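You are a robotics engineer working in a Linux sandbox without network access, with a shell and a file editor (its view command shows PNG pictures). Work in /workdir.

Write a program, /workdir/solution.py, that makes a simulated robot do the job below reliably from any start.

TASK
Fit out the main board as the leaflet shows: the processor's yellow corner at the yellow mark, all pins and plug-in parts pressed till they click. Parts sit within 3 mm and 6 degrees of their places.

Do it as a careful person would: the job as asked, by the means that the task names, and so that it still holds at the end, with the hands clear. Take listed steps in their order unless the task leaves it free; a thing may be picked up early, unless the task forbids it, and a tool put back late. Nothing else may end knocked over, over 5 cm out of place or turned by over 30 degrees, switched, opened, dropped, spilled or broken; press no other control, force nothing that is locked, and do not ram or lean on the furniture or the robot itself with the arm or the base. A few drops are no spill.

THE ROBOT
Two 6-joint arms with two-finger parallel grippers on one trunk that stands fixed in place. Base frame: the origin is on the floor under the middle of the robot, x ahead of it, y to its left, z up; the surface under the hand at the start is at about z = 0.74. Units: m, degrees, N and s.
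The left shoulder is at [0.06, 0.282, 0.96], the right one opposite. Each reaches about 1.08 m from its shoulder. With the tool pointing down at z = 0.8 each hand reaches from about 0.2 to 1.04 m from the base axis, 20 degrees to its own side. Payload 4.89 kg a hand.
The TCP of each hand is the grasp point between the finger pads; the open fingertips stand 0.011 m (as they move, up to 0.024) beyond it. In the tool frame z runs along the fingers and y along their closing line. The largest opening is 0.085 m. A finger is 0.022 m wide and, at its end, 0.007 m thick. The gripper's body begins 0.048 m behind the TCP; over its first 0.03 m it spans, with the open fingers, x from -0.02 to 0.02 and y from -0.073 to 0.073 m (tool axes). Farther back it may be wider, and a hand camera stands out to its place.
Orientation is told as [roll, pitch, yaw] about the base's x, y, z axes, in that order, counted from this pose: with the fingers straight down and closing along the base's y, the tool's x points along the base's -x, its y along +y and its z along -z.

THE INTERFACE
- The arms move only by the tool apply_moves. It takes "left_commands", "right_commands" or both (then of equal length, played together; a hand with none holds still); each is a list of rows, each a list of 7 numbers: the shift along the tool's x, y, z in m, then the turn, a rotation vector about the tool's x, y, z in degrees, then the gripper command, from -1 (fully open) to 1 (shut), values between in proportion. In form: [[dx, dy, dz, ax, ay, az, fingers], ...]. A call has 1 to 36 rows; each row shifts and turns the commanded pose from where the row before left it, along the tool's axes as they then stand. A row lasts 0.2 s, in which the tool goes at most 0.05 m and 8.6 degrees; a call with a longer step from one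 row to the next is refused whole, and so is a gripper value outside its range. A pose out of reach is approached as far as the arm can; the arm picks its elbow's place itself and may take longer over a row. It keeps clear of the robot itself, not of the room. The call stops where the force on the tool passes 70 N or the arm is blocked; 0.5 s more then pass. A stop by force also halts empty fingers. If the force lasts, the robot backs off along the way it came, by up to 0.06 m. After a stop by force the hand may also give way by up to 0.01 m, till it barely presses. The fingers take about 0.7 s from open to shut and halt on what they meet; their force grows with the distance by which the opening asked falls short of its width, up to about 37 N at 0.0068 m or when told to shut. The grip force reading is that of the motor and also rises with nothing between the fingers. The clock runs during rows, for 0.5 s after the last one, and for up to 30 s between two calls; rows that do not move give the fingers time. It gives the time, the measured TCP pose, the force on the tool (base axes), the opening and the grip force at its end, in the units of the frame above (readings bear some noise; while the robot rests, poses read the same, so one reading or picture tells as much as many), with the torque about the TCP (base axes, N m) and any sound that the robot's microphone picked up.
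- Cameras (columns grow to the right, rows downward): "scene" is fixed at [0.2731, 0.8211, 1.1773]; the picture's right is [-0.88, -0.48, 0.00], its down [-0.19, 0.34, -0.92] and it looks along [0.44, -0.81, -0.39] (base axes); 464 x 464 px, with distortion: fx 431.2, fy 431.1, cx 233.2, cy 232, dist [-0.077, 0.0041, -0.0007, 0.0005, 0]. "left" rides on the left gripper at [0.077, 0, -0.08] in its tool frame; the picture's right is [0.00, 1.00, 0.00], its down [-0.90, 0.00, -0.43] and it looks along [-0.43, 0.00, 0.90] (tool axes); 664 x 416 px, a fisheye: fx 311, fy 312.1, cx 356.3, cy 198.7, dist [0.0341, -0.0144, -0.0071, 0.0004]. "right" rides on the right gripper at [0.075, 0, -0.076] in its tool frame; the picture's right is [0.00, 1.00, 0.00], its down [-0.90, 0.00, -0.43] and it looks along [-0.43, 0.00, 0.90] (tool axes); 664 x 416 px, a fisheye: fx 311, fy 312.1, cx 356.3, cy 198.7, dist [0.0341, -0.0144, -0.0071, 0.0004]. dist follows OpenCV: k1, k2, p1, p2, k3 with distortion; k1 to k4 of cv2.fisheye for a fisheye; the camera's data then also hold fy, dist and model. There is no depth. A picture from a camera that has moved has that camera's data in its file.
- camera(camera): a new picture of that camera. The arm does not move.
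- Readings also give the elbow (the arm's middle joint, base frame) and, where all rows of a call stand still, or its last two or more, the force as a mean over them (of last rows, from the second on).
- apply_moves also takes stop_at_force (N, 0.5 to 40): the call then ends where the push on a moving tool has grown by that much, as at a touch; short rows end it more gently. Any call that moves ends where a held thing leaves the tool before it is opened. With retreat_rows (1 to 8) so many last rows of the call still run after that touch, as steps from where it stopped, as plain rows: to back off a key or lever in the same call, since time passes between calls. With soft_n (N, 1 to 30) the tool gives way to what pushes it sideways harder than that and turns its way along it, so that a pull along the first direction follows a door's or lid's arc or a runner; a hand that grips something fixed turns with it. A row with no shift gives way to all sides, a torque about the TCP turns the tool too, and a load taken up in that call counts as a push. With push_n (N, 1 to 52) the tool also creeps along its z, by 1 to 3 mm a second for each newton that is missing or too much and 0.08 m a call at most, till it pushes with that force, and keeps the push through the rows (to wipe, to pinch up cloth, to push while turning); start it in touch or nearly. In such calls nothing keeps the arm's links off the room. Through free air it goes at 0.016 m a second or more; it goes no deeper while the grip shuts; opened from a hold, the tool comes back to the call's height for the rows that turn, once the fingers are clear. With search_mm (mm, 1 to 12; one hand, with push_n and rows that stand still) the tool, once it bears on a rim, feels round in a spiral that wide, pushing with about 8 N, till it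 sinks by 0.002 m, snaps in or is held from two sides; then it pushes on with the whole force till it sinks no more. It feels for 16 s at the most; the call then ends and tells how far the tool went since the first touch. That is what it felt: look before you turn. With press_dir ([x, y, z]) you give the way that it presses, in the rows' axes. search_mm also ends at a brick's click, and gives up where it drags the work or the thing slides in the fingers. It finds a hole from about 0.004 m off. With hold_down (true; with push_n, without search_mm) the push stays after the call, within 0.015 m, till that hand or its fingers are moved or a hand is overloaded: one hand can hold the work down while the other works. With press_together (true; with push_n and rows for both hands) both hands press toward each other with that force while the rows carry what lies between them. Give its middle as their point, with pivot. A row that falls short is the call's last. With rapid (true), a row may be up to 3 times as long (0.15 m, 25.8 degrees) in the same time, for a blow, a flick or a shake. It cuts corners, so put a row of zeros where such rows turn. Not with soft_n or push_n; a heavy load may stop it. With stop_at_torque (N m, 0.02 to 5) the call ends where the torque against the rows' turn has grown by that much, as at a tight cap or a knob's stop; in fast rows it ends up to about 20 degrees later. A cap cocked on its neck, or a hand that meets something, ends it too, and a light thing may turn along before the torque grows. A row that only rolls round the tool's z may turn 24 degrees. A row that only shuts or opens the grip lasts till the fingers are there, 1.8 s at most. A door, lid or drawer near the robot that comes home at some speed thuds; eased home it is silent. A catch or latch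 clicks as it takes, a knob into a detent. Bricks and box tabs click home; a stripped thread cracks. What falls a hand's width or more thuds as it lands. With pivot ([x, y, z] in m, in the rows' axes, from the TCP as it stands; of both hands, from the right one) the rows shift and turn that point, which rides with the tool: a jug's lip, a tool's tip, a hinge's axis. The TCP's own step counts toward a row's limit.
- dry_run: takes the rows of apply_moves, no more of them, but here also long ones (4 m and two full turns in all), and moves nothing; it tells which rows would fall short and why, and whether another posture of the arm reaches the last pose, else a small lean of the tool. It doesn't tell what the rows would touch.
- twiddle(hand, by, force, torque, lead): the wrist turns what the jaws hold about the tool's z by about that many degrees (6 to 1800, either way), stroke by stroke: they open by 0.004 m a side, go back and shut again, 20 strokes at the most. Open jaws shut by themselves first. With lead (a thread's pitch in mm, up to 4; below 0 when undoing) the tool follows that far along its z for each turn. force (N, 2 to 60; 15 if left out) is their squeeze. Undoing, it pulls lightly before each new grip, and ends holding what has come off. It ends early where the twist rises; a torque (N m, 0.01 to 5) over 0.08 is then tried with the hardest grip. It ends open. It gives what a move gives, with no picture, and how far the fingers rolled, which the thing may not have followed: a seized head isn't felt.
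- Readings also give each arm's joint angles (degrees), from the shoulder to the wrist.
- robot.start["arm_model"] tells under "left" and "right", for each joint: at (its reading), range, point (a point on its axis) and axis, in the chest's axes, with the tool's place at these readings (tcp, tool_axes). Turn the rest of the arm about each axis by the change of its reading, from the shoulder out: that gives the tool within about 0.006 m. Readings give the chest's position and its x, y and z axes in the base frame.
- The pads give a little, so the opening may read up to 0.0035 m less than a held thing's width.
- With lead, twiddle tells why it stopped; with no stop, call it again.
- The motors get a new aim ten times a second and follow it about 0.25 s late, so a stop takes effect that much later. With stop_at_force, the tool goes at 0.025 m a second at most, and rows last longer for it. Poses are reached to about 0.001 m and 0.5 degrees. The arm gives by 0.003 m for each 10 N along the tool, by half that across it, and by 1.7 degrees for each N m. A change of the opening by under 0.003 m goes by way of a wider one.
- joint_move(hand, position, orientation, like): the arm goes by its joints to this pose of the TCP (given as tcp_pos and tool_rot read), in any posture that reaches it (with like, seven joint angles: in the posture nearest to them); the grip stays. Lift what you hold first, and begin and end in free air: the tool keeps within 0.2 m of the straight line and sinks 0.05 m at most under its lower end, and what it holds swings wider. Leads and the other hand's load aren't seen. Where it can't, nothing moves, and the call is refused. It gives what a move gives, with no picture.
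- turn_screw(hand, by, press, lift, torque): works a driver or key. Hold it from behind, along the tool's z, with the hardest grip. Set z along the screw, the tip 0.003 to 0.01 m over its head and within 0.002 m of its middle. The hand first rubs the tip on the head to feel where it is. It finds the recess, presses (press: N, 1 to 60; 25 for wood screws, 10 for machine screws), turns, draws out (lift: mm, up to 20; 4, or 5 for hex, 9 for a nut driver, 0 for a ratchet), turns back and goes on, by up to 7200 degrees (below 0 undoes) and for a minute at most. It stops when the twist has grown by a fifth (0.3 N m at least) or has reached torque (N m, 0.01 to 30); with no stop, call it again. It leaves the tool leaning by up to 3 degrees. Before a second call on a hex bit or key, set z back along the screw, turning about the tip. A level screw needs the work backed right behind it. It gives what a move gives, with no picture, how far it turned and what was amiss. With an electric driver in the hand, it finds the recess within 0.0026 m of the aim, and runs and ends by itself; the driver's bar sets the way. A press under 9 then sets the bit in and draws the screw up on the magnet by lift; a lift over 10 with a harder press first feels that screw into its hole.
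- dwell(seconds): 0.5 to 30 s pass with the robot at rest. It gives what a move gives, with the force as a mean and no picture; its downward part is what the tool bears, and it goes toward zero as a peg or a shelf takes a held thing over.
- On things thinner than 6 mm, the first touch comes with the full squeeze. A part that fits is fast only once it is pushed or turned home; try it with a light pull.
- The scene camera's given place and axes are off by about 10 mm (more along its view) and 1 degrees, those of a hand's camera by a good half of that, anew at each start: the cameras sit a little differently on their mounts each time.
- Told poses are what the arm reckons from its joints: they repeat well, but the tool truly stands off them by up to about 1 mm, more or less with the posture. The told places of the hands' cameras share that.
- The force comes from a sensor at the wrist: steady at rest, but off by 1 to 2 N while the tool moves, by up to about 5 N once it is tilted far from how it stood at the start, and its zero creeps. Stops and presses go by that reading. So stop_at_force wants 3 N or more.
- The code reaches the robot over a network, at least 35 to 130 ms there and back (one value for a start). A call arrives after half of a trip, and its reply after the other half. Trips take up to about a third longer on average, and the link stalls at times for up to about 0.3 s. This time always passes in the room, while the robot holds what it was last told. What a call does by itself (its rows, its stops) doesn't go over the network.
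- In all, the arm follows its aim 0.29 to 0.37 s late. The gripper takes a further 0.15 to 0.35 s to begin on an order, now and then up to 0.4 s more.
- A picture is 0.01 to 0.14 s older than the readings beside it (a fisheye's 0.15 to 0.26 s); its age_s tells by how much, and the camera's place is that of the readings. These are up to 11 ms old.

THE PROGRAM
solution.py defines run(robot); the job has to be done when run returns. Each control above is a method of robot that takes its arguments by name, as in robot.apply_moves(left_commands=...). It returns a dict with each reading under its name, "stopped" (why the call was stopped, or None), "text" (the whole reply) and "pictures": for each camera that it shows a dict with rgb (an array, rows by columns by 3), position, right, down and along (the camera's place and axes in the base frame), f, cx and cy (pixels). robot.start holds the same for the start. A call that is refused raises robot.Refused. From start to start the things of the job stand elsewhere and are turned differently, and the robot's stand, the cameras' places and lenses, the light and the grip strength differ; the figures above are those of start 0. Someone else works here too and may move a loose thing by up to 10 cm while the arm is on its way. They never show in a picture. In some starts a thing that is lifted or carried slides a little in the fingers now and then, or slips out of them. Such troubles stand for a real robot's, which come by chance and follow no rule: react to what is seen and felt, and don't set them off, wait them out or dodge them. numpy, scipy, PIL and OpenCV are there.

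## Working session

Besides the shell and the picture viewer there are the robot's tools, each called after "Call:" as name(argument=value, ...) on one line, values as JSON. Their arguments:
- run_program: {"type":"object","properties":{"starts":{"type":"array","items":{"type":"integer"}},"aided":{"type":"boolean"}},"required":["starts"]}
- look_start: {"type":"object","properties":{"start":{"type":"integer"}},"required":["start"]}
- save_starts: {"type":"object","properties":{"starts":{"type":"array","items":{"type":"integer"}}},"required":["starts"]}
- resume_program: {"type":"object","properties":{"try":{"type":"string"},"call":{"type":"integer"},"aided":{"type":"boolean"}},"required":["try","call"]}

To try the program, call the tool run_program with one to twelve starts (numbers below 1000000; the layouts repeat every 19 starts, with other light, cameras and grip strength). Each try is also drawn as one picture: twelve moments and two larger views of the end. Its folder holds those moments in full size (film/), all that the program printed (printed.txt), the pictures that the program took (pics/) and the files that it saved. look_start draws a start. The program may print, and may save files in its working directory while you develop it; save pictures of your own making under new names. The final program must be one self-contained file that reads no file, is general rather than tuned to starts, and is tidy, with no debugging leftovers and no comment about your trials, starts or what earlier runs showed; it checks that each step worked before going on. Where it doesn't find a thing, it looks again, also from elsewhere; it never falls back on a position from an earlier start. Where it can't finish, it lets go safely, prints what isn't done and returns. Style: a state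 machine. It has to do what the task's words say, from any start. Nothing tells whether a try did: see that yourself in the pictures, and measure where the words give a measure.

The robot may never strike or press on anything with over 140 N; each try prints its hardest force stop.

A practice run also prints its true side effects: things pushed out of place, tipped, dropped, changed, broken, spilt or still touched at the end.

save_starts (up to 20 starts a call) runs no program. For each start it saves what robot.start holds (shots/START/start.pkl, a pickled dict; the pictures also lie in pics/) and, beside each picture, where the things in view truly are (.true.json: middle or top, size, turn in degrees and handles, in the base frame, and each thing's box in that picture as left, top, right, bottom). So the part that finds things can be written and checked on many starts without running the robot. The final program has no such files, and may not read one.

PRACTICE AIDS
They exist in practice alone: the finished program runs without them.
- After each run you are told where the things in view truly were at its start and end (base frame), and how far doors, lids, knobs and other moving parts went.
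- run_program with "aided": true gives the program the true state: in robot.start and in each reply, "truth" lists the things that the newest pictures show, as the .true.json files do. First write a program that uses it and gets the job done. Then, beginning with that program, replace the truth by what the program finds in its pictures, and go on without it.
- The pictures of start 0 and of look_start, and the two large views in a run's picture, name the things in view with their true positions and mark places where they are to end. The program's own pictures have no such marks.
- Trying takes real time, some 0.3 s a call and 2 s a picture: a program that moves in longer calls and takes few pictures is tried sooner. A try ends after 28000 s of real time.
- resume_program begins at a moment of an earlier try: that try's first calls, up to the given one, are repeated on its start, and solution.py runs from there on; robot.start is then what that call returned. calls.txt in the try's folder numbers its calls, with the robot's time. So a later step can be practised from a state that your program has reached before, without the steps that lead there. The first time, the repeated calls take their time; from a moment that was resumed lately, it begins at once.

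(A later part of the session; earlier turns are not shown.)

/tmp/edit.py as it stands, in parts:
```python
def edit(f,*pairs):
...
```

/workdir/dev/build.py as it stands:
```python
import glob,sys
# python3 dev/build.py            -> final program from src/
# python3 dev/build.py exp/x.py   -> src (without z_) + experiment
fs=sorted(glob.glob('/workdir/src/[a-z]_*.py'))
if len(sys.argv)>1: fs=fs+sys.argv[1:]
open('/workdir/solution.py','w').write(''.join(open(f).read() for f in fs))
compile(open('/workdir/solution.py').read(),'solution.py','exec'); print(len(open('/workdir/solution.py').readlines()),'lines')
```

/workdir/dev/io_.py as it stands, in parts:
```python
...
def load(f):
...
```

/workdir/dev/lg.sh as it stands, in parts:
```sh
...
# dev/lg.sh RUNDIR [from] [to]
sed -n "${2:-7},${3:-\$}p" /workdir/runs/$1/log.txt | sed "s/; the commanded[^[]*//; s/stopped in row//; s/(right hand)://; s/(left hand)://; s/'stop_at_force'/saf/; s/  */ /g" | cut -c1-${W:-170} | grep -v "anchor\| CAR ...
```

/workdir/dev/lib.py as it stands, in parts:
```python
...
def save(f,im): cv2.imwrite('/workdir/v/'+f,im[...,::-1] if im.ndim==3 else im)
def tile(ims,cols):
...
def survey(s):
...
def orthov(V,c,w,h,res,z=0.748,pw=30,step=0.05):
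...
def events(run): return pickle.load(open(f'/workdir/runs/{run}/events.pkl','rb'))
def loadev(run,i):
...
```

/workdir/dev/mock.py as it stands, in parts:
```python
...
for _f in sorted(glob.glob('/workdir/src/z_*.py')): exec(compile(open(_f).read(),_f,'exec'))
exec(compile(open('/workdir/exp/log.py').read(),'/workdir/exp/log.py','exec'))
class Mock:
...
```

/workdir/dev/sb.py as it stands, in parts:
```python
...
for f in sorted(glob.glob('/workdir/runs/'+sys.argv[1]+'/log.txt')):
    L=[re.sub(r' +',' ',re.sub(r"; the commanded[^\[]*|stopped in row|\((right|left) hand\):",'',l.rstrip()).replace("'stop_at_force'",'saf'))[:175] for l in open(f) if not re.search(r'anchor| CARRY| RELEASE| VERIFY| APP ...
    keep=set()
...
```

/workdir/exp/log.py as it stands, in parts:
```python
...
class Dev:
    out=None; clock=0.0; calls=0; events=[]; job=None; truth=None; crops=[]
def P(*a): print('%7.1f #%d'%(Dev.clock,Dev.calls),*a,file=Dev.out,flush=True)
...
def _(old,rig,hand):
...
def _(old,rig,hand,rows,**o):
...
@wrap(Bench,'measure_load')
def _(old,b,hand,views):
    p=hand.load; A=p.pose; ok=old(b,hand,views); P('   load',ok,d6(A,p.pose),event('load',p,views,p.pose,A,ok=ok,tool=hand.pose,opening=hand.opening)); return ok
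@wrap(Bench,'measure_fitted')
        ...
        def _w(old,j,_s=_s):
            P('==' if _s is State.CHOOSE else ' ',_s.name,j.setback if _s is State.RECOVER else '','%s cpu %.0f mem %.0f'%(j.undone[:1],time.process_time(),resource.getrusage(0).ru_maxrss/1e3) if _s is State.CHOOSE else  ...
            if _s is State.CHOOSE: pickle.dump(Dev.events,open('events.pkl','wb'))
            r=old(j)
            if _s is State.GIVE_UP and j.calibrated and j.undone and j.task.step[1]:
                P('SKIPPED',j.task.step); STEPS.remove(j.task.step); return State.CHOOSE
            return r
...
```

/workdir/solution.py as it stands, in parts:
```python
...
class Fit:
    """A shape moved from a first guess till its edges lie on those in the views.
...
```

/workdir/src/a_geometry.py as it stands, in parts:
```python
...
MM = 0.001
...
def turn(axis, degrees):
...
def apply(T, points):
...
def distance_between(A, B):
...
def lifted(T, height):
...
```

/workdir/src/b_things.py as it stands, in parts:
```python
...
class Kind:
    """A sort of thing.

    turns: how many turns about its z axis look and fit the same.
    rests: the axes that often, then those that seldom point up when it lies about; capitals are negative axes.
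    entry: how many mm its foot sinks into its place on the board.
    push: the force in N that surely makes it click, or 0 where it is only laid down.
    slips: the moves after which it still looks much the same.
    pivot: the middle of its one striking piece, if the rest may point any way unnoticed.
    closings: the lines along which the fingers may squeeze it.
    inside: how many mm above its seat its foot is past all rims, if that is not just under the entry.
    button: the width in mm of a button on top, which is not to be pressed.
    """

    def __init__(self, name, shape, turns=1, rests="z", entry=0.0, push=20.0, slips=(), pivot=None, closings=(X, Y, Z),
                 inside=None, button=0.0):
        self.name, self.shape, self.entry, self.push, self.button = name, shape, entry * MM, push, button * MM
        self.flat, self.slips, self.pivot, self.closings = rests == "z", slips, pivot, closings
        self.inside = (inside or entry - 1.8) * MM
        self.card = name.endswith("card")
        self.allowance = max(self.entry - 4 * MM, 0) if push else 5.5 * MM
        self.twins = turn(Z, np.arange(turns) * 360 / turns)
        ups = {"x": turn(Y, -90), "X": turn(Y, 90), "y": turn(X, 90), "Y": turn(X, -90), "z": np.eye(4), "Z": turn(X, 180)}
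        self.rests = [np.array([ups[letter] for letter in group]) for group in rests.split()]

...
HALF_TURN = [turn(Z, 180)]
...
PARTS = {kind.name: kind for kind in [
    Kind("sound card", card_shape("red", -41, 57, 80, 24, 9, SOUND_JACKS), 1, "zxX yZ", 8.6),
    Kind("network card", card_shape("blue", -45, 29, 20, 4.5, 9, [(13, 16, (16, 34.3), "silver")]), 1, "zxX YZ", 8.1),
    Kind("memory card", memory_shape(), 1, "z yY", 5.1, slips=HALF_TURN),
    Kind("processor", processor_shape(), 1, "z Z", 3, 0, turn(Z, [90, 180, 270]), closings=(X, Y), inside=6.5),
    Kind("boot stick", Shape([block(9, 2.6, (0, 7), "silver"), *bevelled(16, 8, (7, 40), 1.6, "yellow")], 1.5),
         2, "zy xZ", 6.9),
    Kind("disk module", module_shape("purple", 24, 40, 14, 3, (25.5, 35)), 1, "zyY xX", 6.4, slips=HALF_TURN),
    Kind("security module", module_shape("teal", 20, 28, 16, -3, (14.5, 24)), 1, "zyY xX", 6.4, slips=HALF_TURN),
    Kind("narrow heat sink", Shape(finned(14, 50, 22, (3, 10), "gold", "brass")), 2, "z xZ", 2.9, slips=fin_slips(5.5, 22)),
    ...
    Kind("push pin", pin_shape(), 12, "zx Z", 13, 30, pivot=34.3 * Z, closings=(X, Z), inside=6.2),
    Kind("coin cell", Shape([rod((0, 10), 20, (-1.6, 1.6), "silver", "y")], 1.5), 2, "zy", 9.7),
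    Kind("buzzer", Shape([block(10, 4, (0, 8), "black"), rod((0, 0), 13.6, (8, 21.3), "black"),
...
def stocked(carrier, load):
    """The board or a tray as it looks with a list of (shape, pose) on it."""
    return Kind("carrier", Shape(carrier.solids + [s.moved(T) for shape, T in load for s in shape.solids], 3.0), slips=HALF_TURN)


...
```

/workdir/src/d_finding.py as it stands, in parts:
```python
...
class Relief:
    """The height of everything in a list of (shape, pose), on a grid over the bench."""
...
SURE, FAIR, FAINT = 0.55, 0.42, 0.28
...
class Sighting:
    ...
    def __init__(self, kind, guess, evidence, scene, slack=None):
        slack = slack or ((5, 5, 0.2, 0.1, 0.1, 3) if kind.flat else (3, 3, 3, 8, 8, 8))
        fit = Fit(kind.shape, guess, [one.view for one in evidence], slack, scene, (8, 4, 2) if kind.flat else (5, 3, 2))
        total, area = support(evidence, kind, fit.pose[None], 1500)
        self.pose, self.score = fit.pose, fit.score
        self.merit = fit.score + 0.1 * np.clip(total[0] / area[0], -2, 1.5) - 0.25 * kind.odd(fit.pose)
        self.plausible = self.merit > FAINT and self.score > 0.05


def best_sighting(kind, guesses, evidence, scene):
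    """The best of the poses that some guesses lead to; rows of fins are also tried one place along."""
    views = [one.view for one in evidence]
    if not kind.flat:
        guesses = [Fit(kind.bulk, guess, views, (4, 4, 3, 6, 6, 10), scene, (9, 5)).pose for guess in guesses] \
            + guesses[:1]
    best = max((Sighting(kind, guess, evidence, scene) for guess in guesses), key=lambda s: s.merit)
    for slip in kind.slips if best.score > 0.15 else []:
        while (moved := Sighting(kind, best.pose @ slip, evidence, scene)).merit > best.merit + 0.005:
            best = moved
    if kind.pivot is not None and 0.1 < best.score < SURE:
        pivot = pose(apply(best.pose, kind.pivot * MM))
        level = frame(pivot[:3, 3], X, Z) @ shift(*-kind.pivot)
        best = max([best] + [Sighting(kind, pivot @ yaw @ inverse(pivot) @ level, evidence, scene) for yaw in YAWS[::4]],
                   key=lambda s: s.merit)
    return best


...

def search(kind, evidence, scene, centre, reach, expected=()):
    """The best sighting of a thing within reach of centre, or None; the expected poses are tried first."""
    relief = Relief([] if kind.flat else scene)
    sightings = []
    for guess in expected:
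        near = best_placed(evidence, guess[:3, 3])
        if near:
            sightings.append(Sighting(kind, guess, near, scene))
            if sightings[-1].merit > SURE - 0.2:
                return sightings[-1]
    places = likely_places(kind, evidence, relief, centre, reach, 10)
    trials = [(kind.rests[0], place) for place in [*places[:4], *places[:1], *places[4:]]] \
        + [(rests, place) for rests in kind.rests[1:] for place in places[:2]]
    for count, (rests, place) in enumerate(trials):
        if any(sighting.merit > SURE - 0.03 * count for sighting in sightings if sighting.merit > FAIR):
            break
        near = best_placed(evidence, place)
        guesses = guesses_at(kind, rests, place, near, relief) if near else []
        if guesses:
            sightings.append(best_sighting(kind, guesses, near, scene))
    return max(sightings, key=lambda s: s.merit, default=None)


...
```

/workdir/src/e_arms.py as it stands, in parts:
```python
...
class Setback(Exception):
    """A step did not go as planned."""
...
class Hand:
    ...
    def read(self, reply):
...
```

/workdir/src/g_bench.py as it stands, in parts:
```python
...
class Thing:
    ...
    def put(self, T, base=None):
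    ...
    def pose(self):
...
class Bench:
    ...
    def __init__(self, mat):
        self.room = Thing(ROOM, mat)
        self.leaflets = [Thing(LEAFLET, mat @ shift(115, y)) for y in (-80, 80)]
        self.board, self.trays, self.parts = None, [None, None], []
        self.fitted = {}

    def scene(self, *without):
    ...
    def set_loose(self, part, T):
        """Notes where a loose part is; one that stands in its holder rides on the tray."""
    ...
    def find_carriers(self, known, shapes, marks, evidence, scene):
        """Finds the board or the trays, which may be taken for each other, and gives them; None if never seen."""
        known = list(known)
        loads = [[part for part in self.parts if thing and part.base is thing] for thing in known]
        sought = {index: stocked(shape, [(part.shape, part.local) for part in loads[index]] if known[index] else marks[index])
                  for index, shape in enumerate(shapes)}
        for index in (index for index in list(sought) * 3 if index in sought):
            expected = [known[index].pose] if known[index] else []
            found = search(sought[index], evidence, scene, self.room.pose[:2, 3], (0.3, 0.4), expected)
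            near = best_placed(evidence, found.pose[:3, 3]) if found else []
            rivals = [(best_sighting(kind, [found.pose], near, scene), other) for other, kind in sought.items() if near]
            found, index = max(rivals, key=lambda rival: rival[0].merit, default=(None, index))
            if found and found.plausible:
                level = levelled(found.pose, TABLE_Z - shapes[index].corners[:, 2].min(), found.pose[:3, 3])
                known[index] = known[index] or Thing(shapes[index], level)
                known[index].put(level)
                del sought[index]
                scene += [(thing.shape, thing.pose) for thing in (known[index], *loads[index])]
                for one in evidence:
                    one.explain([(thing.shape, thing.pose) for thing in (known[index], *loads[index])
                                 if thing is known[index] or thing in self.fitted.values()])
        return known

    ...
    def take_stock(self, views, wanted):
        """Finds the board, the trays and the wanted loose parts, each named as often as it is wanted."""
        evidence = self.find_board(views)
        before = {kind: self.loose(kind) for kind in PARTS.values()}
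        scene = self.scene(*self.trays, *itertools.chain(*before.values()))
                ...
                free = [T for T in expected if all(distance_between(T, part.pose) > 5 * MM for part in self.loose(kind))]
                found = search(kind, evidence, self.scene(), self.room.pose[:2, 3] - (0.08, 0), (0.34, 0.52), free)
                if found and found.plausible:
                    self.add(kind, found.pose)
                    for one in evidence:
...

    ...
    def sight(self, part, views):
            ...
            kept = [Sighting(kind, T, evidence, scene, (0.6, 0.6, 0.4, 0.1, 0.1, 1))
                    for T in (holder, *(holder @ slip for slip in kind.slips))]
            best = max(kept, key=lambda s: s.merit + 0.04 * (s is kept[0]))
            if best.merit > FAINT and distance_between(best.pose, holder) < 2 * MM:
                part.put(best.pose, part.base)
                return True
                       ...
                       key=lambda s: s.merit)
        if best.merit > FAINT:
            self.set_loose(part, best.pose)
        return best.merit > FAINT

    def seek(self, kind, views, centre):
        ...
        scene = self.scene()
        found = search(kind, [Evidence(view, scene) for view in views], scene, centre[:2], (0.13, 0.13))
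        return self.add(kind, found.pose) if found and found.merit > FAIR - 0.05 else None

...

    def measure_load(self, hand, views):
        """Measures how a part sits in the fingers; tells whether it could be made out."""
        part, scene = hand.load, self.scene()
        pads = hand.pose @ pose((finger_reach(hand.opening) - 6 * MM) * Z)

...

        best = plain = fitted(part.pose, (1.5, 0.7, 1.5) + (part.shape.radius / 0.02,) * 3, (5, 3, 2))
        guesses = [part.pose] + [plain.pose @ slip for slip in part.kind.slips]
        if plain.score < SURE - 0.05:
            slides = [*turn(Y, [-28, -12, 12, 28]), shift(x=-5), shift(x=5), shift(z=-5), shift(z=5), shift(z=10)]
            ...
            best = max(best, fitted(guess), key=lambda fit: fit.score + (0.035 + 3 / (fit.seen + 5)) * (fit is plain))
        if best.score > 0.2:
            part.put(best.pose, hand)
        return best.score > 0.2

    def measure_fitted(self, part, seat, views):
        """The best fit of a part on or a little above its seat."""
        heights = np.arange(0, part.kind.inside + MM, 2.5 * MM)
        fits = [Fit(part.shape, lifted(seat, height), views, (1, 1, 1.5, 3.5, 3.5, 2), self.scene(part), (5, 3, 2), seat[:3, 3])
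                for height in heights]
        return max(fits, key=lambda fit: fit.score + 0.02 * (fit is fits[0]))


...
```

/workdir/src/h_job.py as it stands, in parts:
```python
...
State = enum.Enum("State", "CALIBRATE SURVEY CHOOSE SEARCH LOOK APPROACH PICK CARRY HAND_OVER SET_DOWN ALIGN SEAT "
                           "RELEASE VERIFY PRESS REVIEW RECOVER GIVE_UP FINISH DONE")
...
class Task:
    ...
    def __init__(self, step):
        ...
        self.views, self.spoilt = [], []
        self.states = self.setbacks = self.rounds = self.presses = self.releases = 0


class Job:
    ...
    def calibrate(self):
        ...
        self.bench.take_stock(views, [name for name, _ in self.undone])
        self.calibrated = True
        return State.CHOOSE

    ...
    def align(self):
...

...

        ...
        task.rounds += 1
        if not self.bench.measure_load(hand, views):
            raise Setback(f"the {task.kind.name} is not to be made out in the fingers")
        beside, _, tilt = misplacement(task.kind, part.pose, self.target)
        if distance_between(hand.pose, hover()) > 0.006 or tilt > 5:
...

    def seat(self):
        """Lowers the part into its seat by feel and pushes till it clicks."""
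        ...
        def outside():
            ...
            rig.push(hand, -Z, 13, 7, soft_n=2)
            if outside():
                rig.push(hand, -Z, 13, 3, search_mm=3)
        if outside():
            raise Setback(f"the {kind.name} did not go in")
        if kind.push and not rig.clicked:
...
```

```bash
cd /workdir; for s in 19 20 21 22 23 24 25 26 27 28; do awk '/CHOOSE/{on=($0 ~ /coin/)} on' runs/014_start$s/log.txt | grep "load\|heard\|RECOVER\|fitted" | head -9 | sed "s/; the commanded[^[]*//; s/stopped in row//; s/(right hand)://; s/(left hand)://; s/'stop_at_force'/saf/; s/  */ /g; s/^/$s/" | cut -c1-150; done; cat > /tmp/t.py <<'EOF'
exec(open('/workdir/dev/lib.py').read())
k=PARTS['processor']
for s in range(19,28):
    run=f'014_start{s}'; out=[]
    for i,e in enumerate(events(run)[:6]):
        if e.get('name')=='processor':
            e=loadev(run,i); c=e['pose'][:3,3]
            out.append(e['tag']+' '+' '.join('%.2f'%Fit(k.shape,e['pose']@turn(Z,a),e['views'],(1,1,1.5,3.5,3.5,2),e['scene'],(5,3,2),c).score for a in (0,90,180,270)))
    print(s,' | '.join(out))
EOF
python3 /tmp/t.py
```

```text
19 911.6 #444 load True (0.4 0.4 -0.3)(0.0 -0.0 -0.0) ev48 score 0.39/16
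19 918.2 #447 l 7 {'push_n': 13, 'soft_n': 2} moved (-0.1 0.1 -5.7) at (-0.1 0.5 1.0)(-0.0 -0.5 -0.1) F (1.4 0.2 8.7) op 3.3/0.0 ['heard: snap']
19 922.3 #451 fitted coin cell beside 0.3 height 0.9 tilt 0.9 (-0.3 -0.0 0.9)(0.8 -0.5 0.0) ev49 score 0.58/42
20 683.3 #319 load True (-0.5 0.9 0.6)(0.0 0.0 -0.1) ev35 score 0.21/14
20 691.4 #323 l 6 {'push_n': 22, 'soft_n': 4} moved (-0.3 -0.1 -3.2) at (-0.4 -0.3 -1.0)(-0.2 -0.3 -0.0) F (-1.7 0.3 20.3) op 3.3/0.0 ['heard: snap']
20 695.8 #327 fitted coin cell beside 0.1 height -0.1 tilt 0.3 (0.1 0.1 -0.1)(-0.2 0.3 0.0) ev36 score 0.47/42
21 801.5 #368 load True (-0.0 0.5 -0.1)(0.0 -0.0 -0.0) ev45 score 0.38/20
21 808.4 #371 l 7 {'push_n': 13, 'soft_n': 2} moved (0.1 -0.1 -6.5) at (-0.1 -0.5 0.4)(-0.2 -0.0 -0.1) F (-2.4 -0.7 12.4) op 3.2/0.0 ['heard: snap']
21 812.4 #375 fitted coin cell beside 0.3 height -0.1 tilt 0.9 (-0.1 -0.3 -0.1)(0.7 0.6 -0.2) ev46 score 0.57/30
22 906.2 #434 load True (-0.4 0.1 0.4)(0.0 0.0 0.1) ev55 score 0.37/15
22 913.2 #437 l 7 {'push_n': 13, 'soft_n': 2} moved (-0.1 -0.2 -6.1) at (0.0 -0.2 0.4)(-0.1 -0.2 -0.1) F (-1.3 1.7 11.0) op 3.2/0.0 ['heard: snap']
22 917.5 #441 fitted coin cell beside 0.5 height 0.0 tilt 1.3 (-0.1 0.5 0.0)(-1.0 0.8 -0.0) ev56 score 0.61/42
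23 747.0 #356 load False (0.0 0.0 0.0)(0.0 0.0 0.0) ev44 score 0.11/24
23 747.0 #356 RECOVER the coin cell is not to be made out in the fingers 
23 749.6 #359 load False (0.0 0.0 0.0)(0.0 0.0 0.0) ev45 score 0.13/24
23 749.6 #359 RECOVER the coin cell is not to be made out in the fingers 
23 759.5 #363 load False (0.0 0.0 0.0)(0.0 0.0 0.0) ev46 score 0.15/19
23 759.5 #363 RECOVER the coin cell is not to be made out in the fingers 
23 762.2 #366 load False (0.0 0.0 0.0)(0.0 0.0 0.0) ev47 score 0.15/18
23 762.2 #366 RECOVER the coin cell is not to be made out in the fingers 
23 762.2 #366 RECOVER the coin cell cannot be put down as it is held 
24 779.4 #359 load True (-0.1 0.8 0.7)(0.0 0.0 -0.0) ev40 score 0.34/17
24 786.3 #362 l 7 {'push_n': 13, 'soft_n': 2} moved (0.2 0.2 -6.2) at (-0.2 -0.0 0.6)(-0.2 0.0 -0.0) F (-2.0 1.3 13.3) op 3.1/0.0 ['heard: snap']
24 790.3 #366 fitted coin cell beside 0.3 height -0.3 tilt 0.6 (-0.0 0.3 -0.3)(-0.6 -0.2 0.3) ev41 score 0.64/40
25 804.5 #364 load True (0.1 0.1 0.0)(0.0 0.0 0.1) ev42 score 0.51/25
25 810.8 #367 l 7 {'push_n': 13, 'soft_n': 2} moved (0.4 -0.1 -5.6) at (0.4 -0.2 1.6)(-0.2 0.0 -0.1) F (-1.5 -0.5 8.3) op 3.1/0.0 ['heard: snap']
25 814.9 #371 fitted coin cell beside 0.1 height 0.3 tilt 0.4 (0.0 0.1 0.3)(-0.2 0.4 -0.3) ev43 score 0.52/40
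26 760.1 #338 RECOVER the right hand fell short: None 
26 766.6 #343 load True (-0.4 0.8 0.1)(0.0 0.0 0.0) ev37 score 0.39/24
26 773.2 #346 l 7 {'push_n': 13, 'soft_n': 2} moved (0.1 -0.3 -6.0) at (0.1 -0.4 0.6)(0.1 0.0 0.1) F (-2.8 1.2 9.4) op 3.2/0.0 ['heard: snap']
26 777.4 #350 fitted coin cell beside 0.1 height 0.2 tilt 1.1 (0.1 0.1 0.2)(-0.2 1.0 -0.4) ev38 score 0.55/44
27 694.8 #336 load True (0.1 0.1 0.6)(0.0 0.0 -0.0) ev38 score 0.36/19
27 701.4 #339 l 7 {'push_n': 13, 'soft_n': 2} moved (0.1 0.4 -6.6) at (-0.0 -0.2 0.2)(-0.1 -0.0 -0.1) F (-1.1 -1.0 11.3) op 3.1/0.0 ['heard: snap']
27 705.3 #343 fitted coin cell beside 0.1 height -0.3 tilt 0.3 (0.0 0.1 -0.3)(-0.2 0.1 0.1) ev39 score 0.57/38
28 1990.7 #925 load False (0.0 0.0 0.0)(0.0 0.0 0.0) ev83 score 0.10/19
28 1990.7 #925 RECOVER the coin cell is not to be made out in the fingers 
28 1993.3 #928 load True (-0.3 0.9 0.2)(0.0 0.0 -0.0) ev84 score 0.22/14
28 2016.0 #932 RECOVER the coin cell did not go in 
28 2022.6 #937 load True (-0.3 1.0 1.0)(0.0 0.0 -0.0) ev85 score 0.21/12
28 2039.1 #941 RECOVER the coin cell did not go in 
28 2042.5 #945 load False (0.0 0.0 0.0)(0.0 0.0 0.0) ev86 score 0.07/10
28 2042.5 #945 RECOVER the coin cell is not to be made out in the fingers 
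28 2219.0 #1022 RECOVER there is no room to take the coin cell 
19 sight 0.51 0.41 0.42 0.43 | load 0.51 0.35 0.42 0.43 | fitted 0.55 0.44 0.45 0.47
20 sight 0.49 0.43 0.42 0.43 | load 0.51 0.45 0.43 0.41 | fitted 0.55 0.49 0.47 0.45
21 sight 0.55 0.46 0.45 0.46 | load 0.54 0.46 0.43 0.44 | fitted 0.60 0.51 0.50 0.50
22 sight 0.58 0.50 0.50 0.50 | load 0.49 0.42 0.41 0.40 | fitted 0.56 0.51 0.52 0.47
23 sight 0.51 0.42 0.42 0.43 | load 0.55 0.47 0.46 0.46 | fitted 0.58 0.52 0.50 0.50
24 sight 0.55 0.47 0.46 0.47 | load 0.52 0.45 0.42 0.41 | fitted 0.59 0.47 0.45 0.44
25 sight 0.58 0.48 0.49 0.49 | load 0.56 0.49 0.46 0.43 | fitted 0.65 0.58 0.56 0.54
26 sight 0.51 0.42 0.42 0.42 | load 0.49 0.42 0.41 0.40 | fitted 0.57 0.48 0.47 0.47
27 sight 0.56 0.47 0.47 0.47 | load 0.57 0.51 0.49 0.48 | fitted 0.59 0.52 0.51 0.51
```

```bash
cd /workdir; cat > /tmp/e1.py <<'EOF'
import sys; sys.path.insert(0,'/workdir/dev')
from edit import edit
edit('src/d_finding.py',
'''        self.plausible = self.merit > FAINT and self.score > 0.05
''','''        self.plausible = self.merit > FAINT and self.score > FAINT - 0.03
''',
'''    """The best of the poses that some guesses lead to; rows of fins are also tried one place along."""
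''','''    """The best of the poses that some guesses lead to, or of those that look much like it."""
''',
'''    for slip in kind.slips if best.score > 0.15 else []:
''','''    for slip in [*kind.slips, *kind.flips] if best.score > 0.15 else []:
''',
'''def search(kind, evidence, scene, centre, reach, expected=()):
    """The best sighting of a thing within reach of centre, or None; the expected poses are tried first."""
    relief = Relief([] if kind.flat else scene)
    sightings = []
''','''def search(kind, evidence, scene, centre, reach, expected=(), doubted=()):
    """The best plausible sighting of a thing within reach of centre, or None.

    The expected poses are tried first. At the doubted places it has been looked for in vain.
    """
    def rank(sighting):
        middle = apply(sighting.pose, kind.shape.middle)
        return sighting.merit - 0.12 * sum(np.linalg.norm(middle - place) < 0.012 for place in doubted)

    relief = Relief([] if kind.flat else scene)
    sightings = []
''',
'''            if sightings[-1].merit > SURE - 0.2:
''','''            if sightings[-1].plausible and rank(sightings[-1]) > SURE - 0.2:
''',
'''        if any(sighting.merit > SURE - 0.03 * count for sighting in sightings if sighting.merit > FAIR):
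''','''        if any(rank(sighting) > max(SURE - 0.03 * count, FAIR) for sighting in sightings):
''',
'''    return max(sightings, key=lambda s: s.merit, default=None)
''','''    return max((sighting for sighting in sightings if sighting.plausible), key=rank, default=None)
''')
edit('src/b_things.py',
'''    slips: the moves after which it still looks much the same.
''','''    slips: the small moves after which it still looks much the same.
    flips: the turns after which it looks much the same but does not fit.
''',
'''    button: the width in mm of a button on top, which is not to be pressed.
''','''    button: the width in mm of a button on top, which is not to be pressed.
    shiny: whether it mirrors its surroundings, so that it is often hard to see.
''',
'''turns=1, rests="z", entry=0.0, push=20.0, slips=(), pivot=None, closings=(X, Y, Z),
                 inside=None, button=0.0):''','''turns=1, rests="z", entry=0.0, push=20.0, slips=(), flips=(), pivot=None,
                 closings=(X, Y, Z), inside=None, button=0.0, shiny=False):''',
'''        self.flat, self.slips, self.pivot, self.closings = rests == "z", slips, pivot, closings
''','''        self.slips, self.flips, self.pivot, self.closings = slips, flips, pivot, closings
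        self.flat, self.shiny = rests == "z", shiny
''',
'5.1, slips=HALF_TURN)','5.1, flips=HALF_TURN)',
'3, 0, turn(Z, [90, 180, 270]), closings','3, 0, flips=turn(Z, [90, 180, 270]), closings',
'(25.5, 35)), 1, "zyY xX", 6.4, slips','(25.5, 35)), 1, "zyY xX", 6.4, flips',
'(14.5, 24)), 1, "zyY xX", 6.4, slips','(14.5, 24)), 1, "zyY xX", 6.4, flips',
'2, "zy", 9.7)','2, "zy", 9.7, shiny=True)',
'3.0), slips=HALF_TURN)','3.0), flips=HALF_TURN)')
edit('src/g_bench.py',
'''        self.fitted = {}
''','''        self.fitted, self.doubted = {}, {kind: [] for kind in PARTS.values()}
''',
'''            rivals = [(best_sighting(kind, [found.pose], near, scene), other) for other, kind in sought.items() if near]
            found, index = max(rivals, key=lambda rival: rival[0].merit, default=(None, index))
            if found and found.plausible:
''','''            if near:
                rivals = [(best_sighting(kind, [found.pose], near, scene), other) for other, kind in sought.items()]
                found, index = max(rivals, key=lambda rival: rival[0].merit)
''',
'''self.room.pose[:2, 3] - (0.08, 0), (0.34, 0.52), free)
                if found and found.plausible:
''','''self.room.pose[:2, 3] - (0.08, 0), (0.34, 0.52), free,
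                               self.doubted[kind])
                if found:
''',
'''*(holder @ slip for slip in kind.slips))]''','''*(holder @ slip for slip in [*kind.slips, *kind.flips]))]''',
'''            if best.merit > FAINT and distance_between(best.pose, holder) < 2 * MM:
''','''            if best.plausible and distance_between(best.pose, holder) < 2 * MM:
''',
'''        if best.merit > FAINT:
            self.set_loose(part, best.pose)
        return best.merit > FAINT
''','''        if best.plausible:
            self.set_loose(part, best.pose)
        else:
            self.doubted[kind].append(part.middle)
        return best.plausible
''',
'''centre[:2], (0.13, 0.13))
''','''centre[:2], (0.13, 0.13),
                       doubted=self.doubted[kind])
''',
'''    def measure_load(self, hand, views):
        """Measures how a part sits in the fingers; tells whether it could be made out."""
''','''    def measure_load(self, hand, views, flips=()):
        """Measures how a part sits in the fingers, maybe turned by one of the flips; tells whether it could be made out."""
''',
'''for slip in part.kind.slips]
''','''for slip in [*part.kind.slips, *flips]]
''',
'''        if best.score > 0.2:
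            part.put(best.pose, hand)
        return best.score > 0.2
''','''        if best.score > 0.22:
            part.put(best.pose, hand)
        return best.score > 0.22
''',
'''        """The best fit of a part on or a little above its seat."""
        heights = np.arange(0, part.kind.inside + MM, 2.5 * MM)
        fits = [Fit(part.shape, lifted(seat, height), views, (1, 1, 1.5, 3.5, 3.5, 2), self.scene(part), (5, 3, 2), seat[:3, 3])
                for height in heights]
''','''        """The best fit of a part on or a little above its seat; one that is only laid down may lie the wrong way round."""
        guesses = [*lifted(seat, np.arange(0, part.kind.inside + MM, 2.5 * MM)),
                   *(seat @ flip for flip in part.kind.flips if not part.kind.push)]
        fits = [Fit(part.shape, guess, views, (1, 1, 1.5, 3.5, 3.5, 2), self.scene(part), (5, 3, 2), seat[:3, 3])
                for guess in guesses]
''')
edit('src/h_job.py',
'''self.rounds = self.presses = self.releases = 0
''','''self.rounds = self.presses = self.releases = self.refusals = 0
''',
'''        self.calibrated = True
''','''        if None in self.bench.trays and self.task.setbacks < 2:
            raise Setback("a tray is not to be seen")
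        self.calibrated = True
''',
'''        if not self.bench.measure_load(hand, views):
            raise Setback(f"the {task.kind.name} is not to be made out in the fingers")
''','''        if not self.bench.measure_load(hand, views, task.kind.flips if task.refusals else ()):
            if task.rounds < 3:
                return State.ALIGN
            if not task.kind.shiny:
                raise Setback(f"the {task.kind.name} is not to be made out in the fingers")
''',
'''        if outside():
            raise Setback(f"the {kind.name} did not go in")
''','''        if outside():
            task.refusals += 1
            raise Setback(f"the {kind.name} did not go in")
''')
edit('exp/log.py','''def _(old,b,hand,views):
    p=hand.load; A=p.pose; ok=old(b,hand,views);''','''def _(old,b,hand,views,*a):
    p=hand.load; A=p.pose; ok=old(b,hand,views,*a);''',
'''            r=old(j)
''','''            if Dev.clock>Dev.cap and _s not in (State.FINISH,State.RECOVER) and not any(h.load for h in j.rig.hands): P('CAPPED'); return State.FINISH
            r=old(j)
''','out=None;','cap=2300; out=None;')
EOF
python3 /tmp/e1.py; cat > /tmp/t.py <<'EOF'
exec(open('/workdir/dev/lib.py').read())
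ims=[]
for s in (17,15,16,9):
    r=pickle.load(open(f'/workdir/dev/layout{s}.pkl','rb')); V,_,_=survey(s)
    c=r['trays'][1][:3,3]; ims.append(orthov(V,c,0.26,0.3,0.00055,step=0))
save('a.png',tile(ims,4))
EOF
python3 /tmp/t.py & python3 dev/plans.py 17 15 16 ; wait
```

```text
17 28s processor 15; push pin 18H; push pin 18; push pin 26H; push pin NOPLAN pick 10.3 seat 1.6; sound card 15H; network card 19H
15 20s processor 14; push pin 15H; push pin 21H; push pin 24H; push pin 38H; sound card 13H; network card 13H
16 22s processor 14; push pin 16H; push pin 17H; push pin 20H; push pin 27H; buzzer 40H; sound card 13H; network card 14H
```

View /workdir/v/a.png

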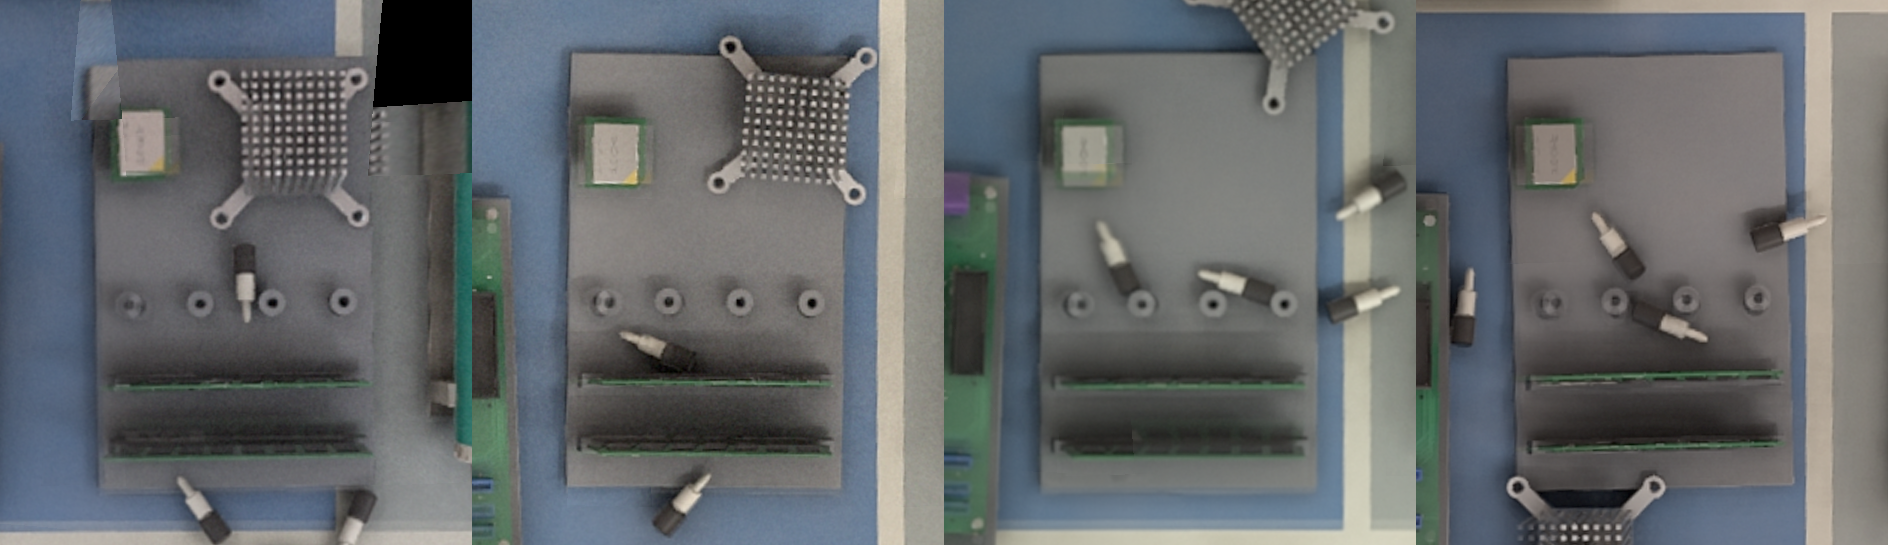

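```bash
cd /workdir; python3 dev/build.py exp/log.py; (timeout 500 python3 dev/mock.py 5 0 2 10 11 >/tmp/m.txt 2>&1; tail -3 /tmp/m.txt; grep -c . runs/mock_start5/log.txt; grep "RECOVER\|!!!\|Trace\|Error\|END\|fitted" runs/mock_start5/log.txt | cut -c1-150 | head -30)
```

```text
2637 lines
The board is fitted out.
114
   81.8 #69 !!! COLLISION right BOARD -2.5 4
   88.3 #74    fitted processor beside 0.1 height 0.6 tilt 1.1 (0.0 -0.0 0.1)(-0.7 -0.9 0.1) ev3 score 0.68/234
  100.3 #84 !!! COLLISION right push pin -2.5 5
  102.2 #85 !!! COLLISION right push pin -0.9 None
  142.4 #108    fitted push pin beside 0.2 height -0.0 tilt 0.3 (0.2 0.1 -0.0)(-0.2 -0.3 0.0) ev8 score 0.63/87
  167.6 #128    fitted coin cell beside 0.5 height -0.2 tilt 1.3 (0.4 0.3 -0.2)(-0.7 -1.1 0.7) ev11 score 0.60/38
  201.7 #149    fitted disk module beside 0.2 height -0.0 tilt 0.6 (-0.1 -0.1 -0.1)(-0.1 0.6 0.0) ev14 score 0.73/184
  214.0 #158    fitted processor beside 0.0 height 0.3 tilt 0.6 (0.0 0.0 0.1)(-0.6 -0.1 -0.0) ev15 score 0.73/412
  214.0 #158    fitted push pin beside 0.2 height -0.0 tilt 0.2 (0.2 -0.0 -0.0)(-0.1 -0.2 -0.0) ev16 score 0.63/168
  214.0 #158    fitted coin cell beside 0.2 height -0.2 tilt 0.8 (0.0 0.2 -0.2)(-0.4 -0.7 0.1) ev17 score 0.60/37
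  214.0 #158    fitted disk module beside 0.2 height -0.0 tilt 0.1 (0.1 -0.1 -0.1)(-0.1 -0.0 -0.2) ev18 score 0.75/286
  220.0 #160 END real 75 cpu 75 mem 231
```

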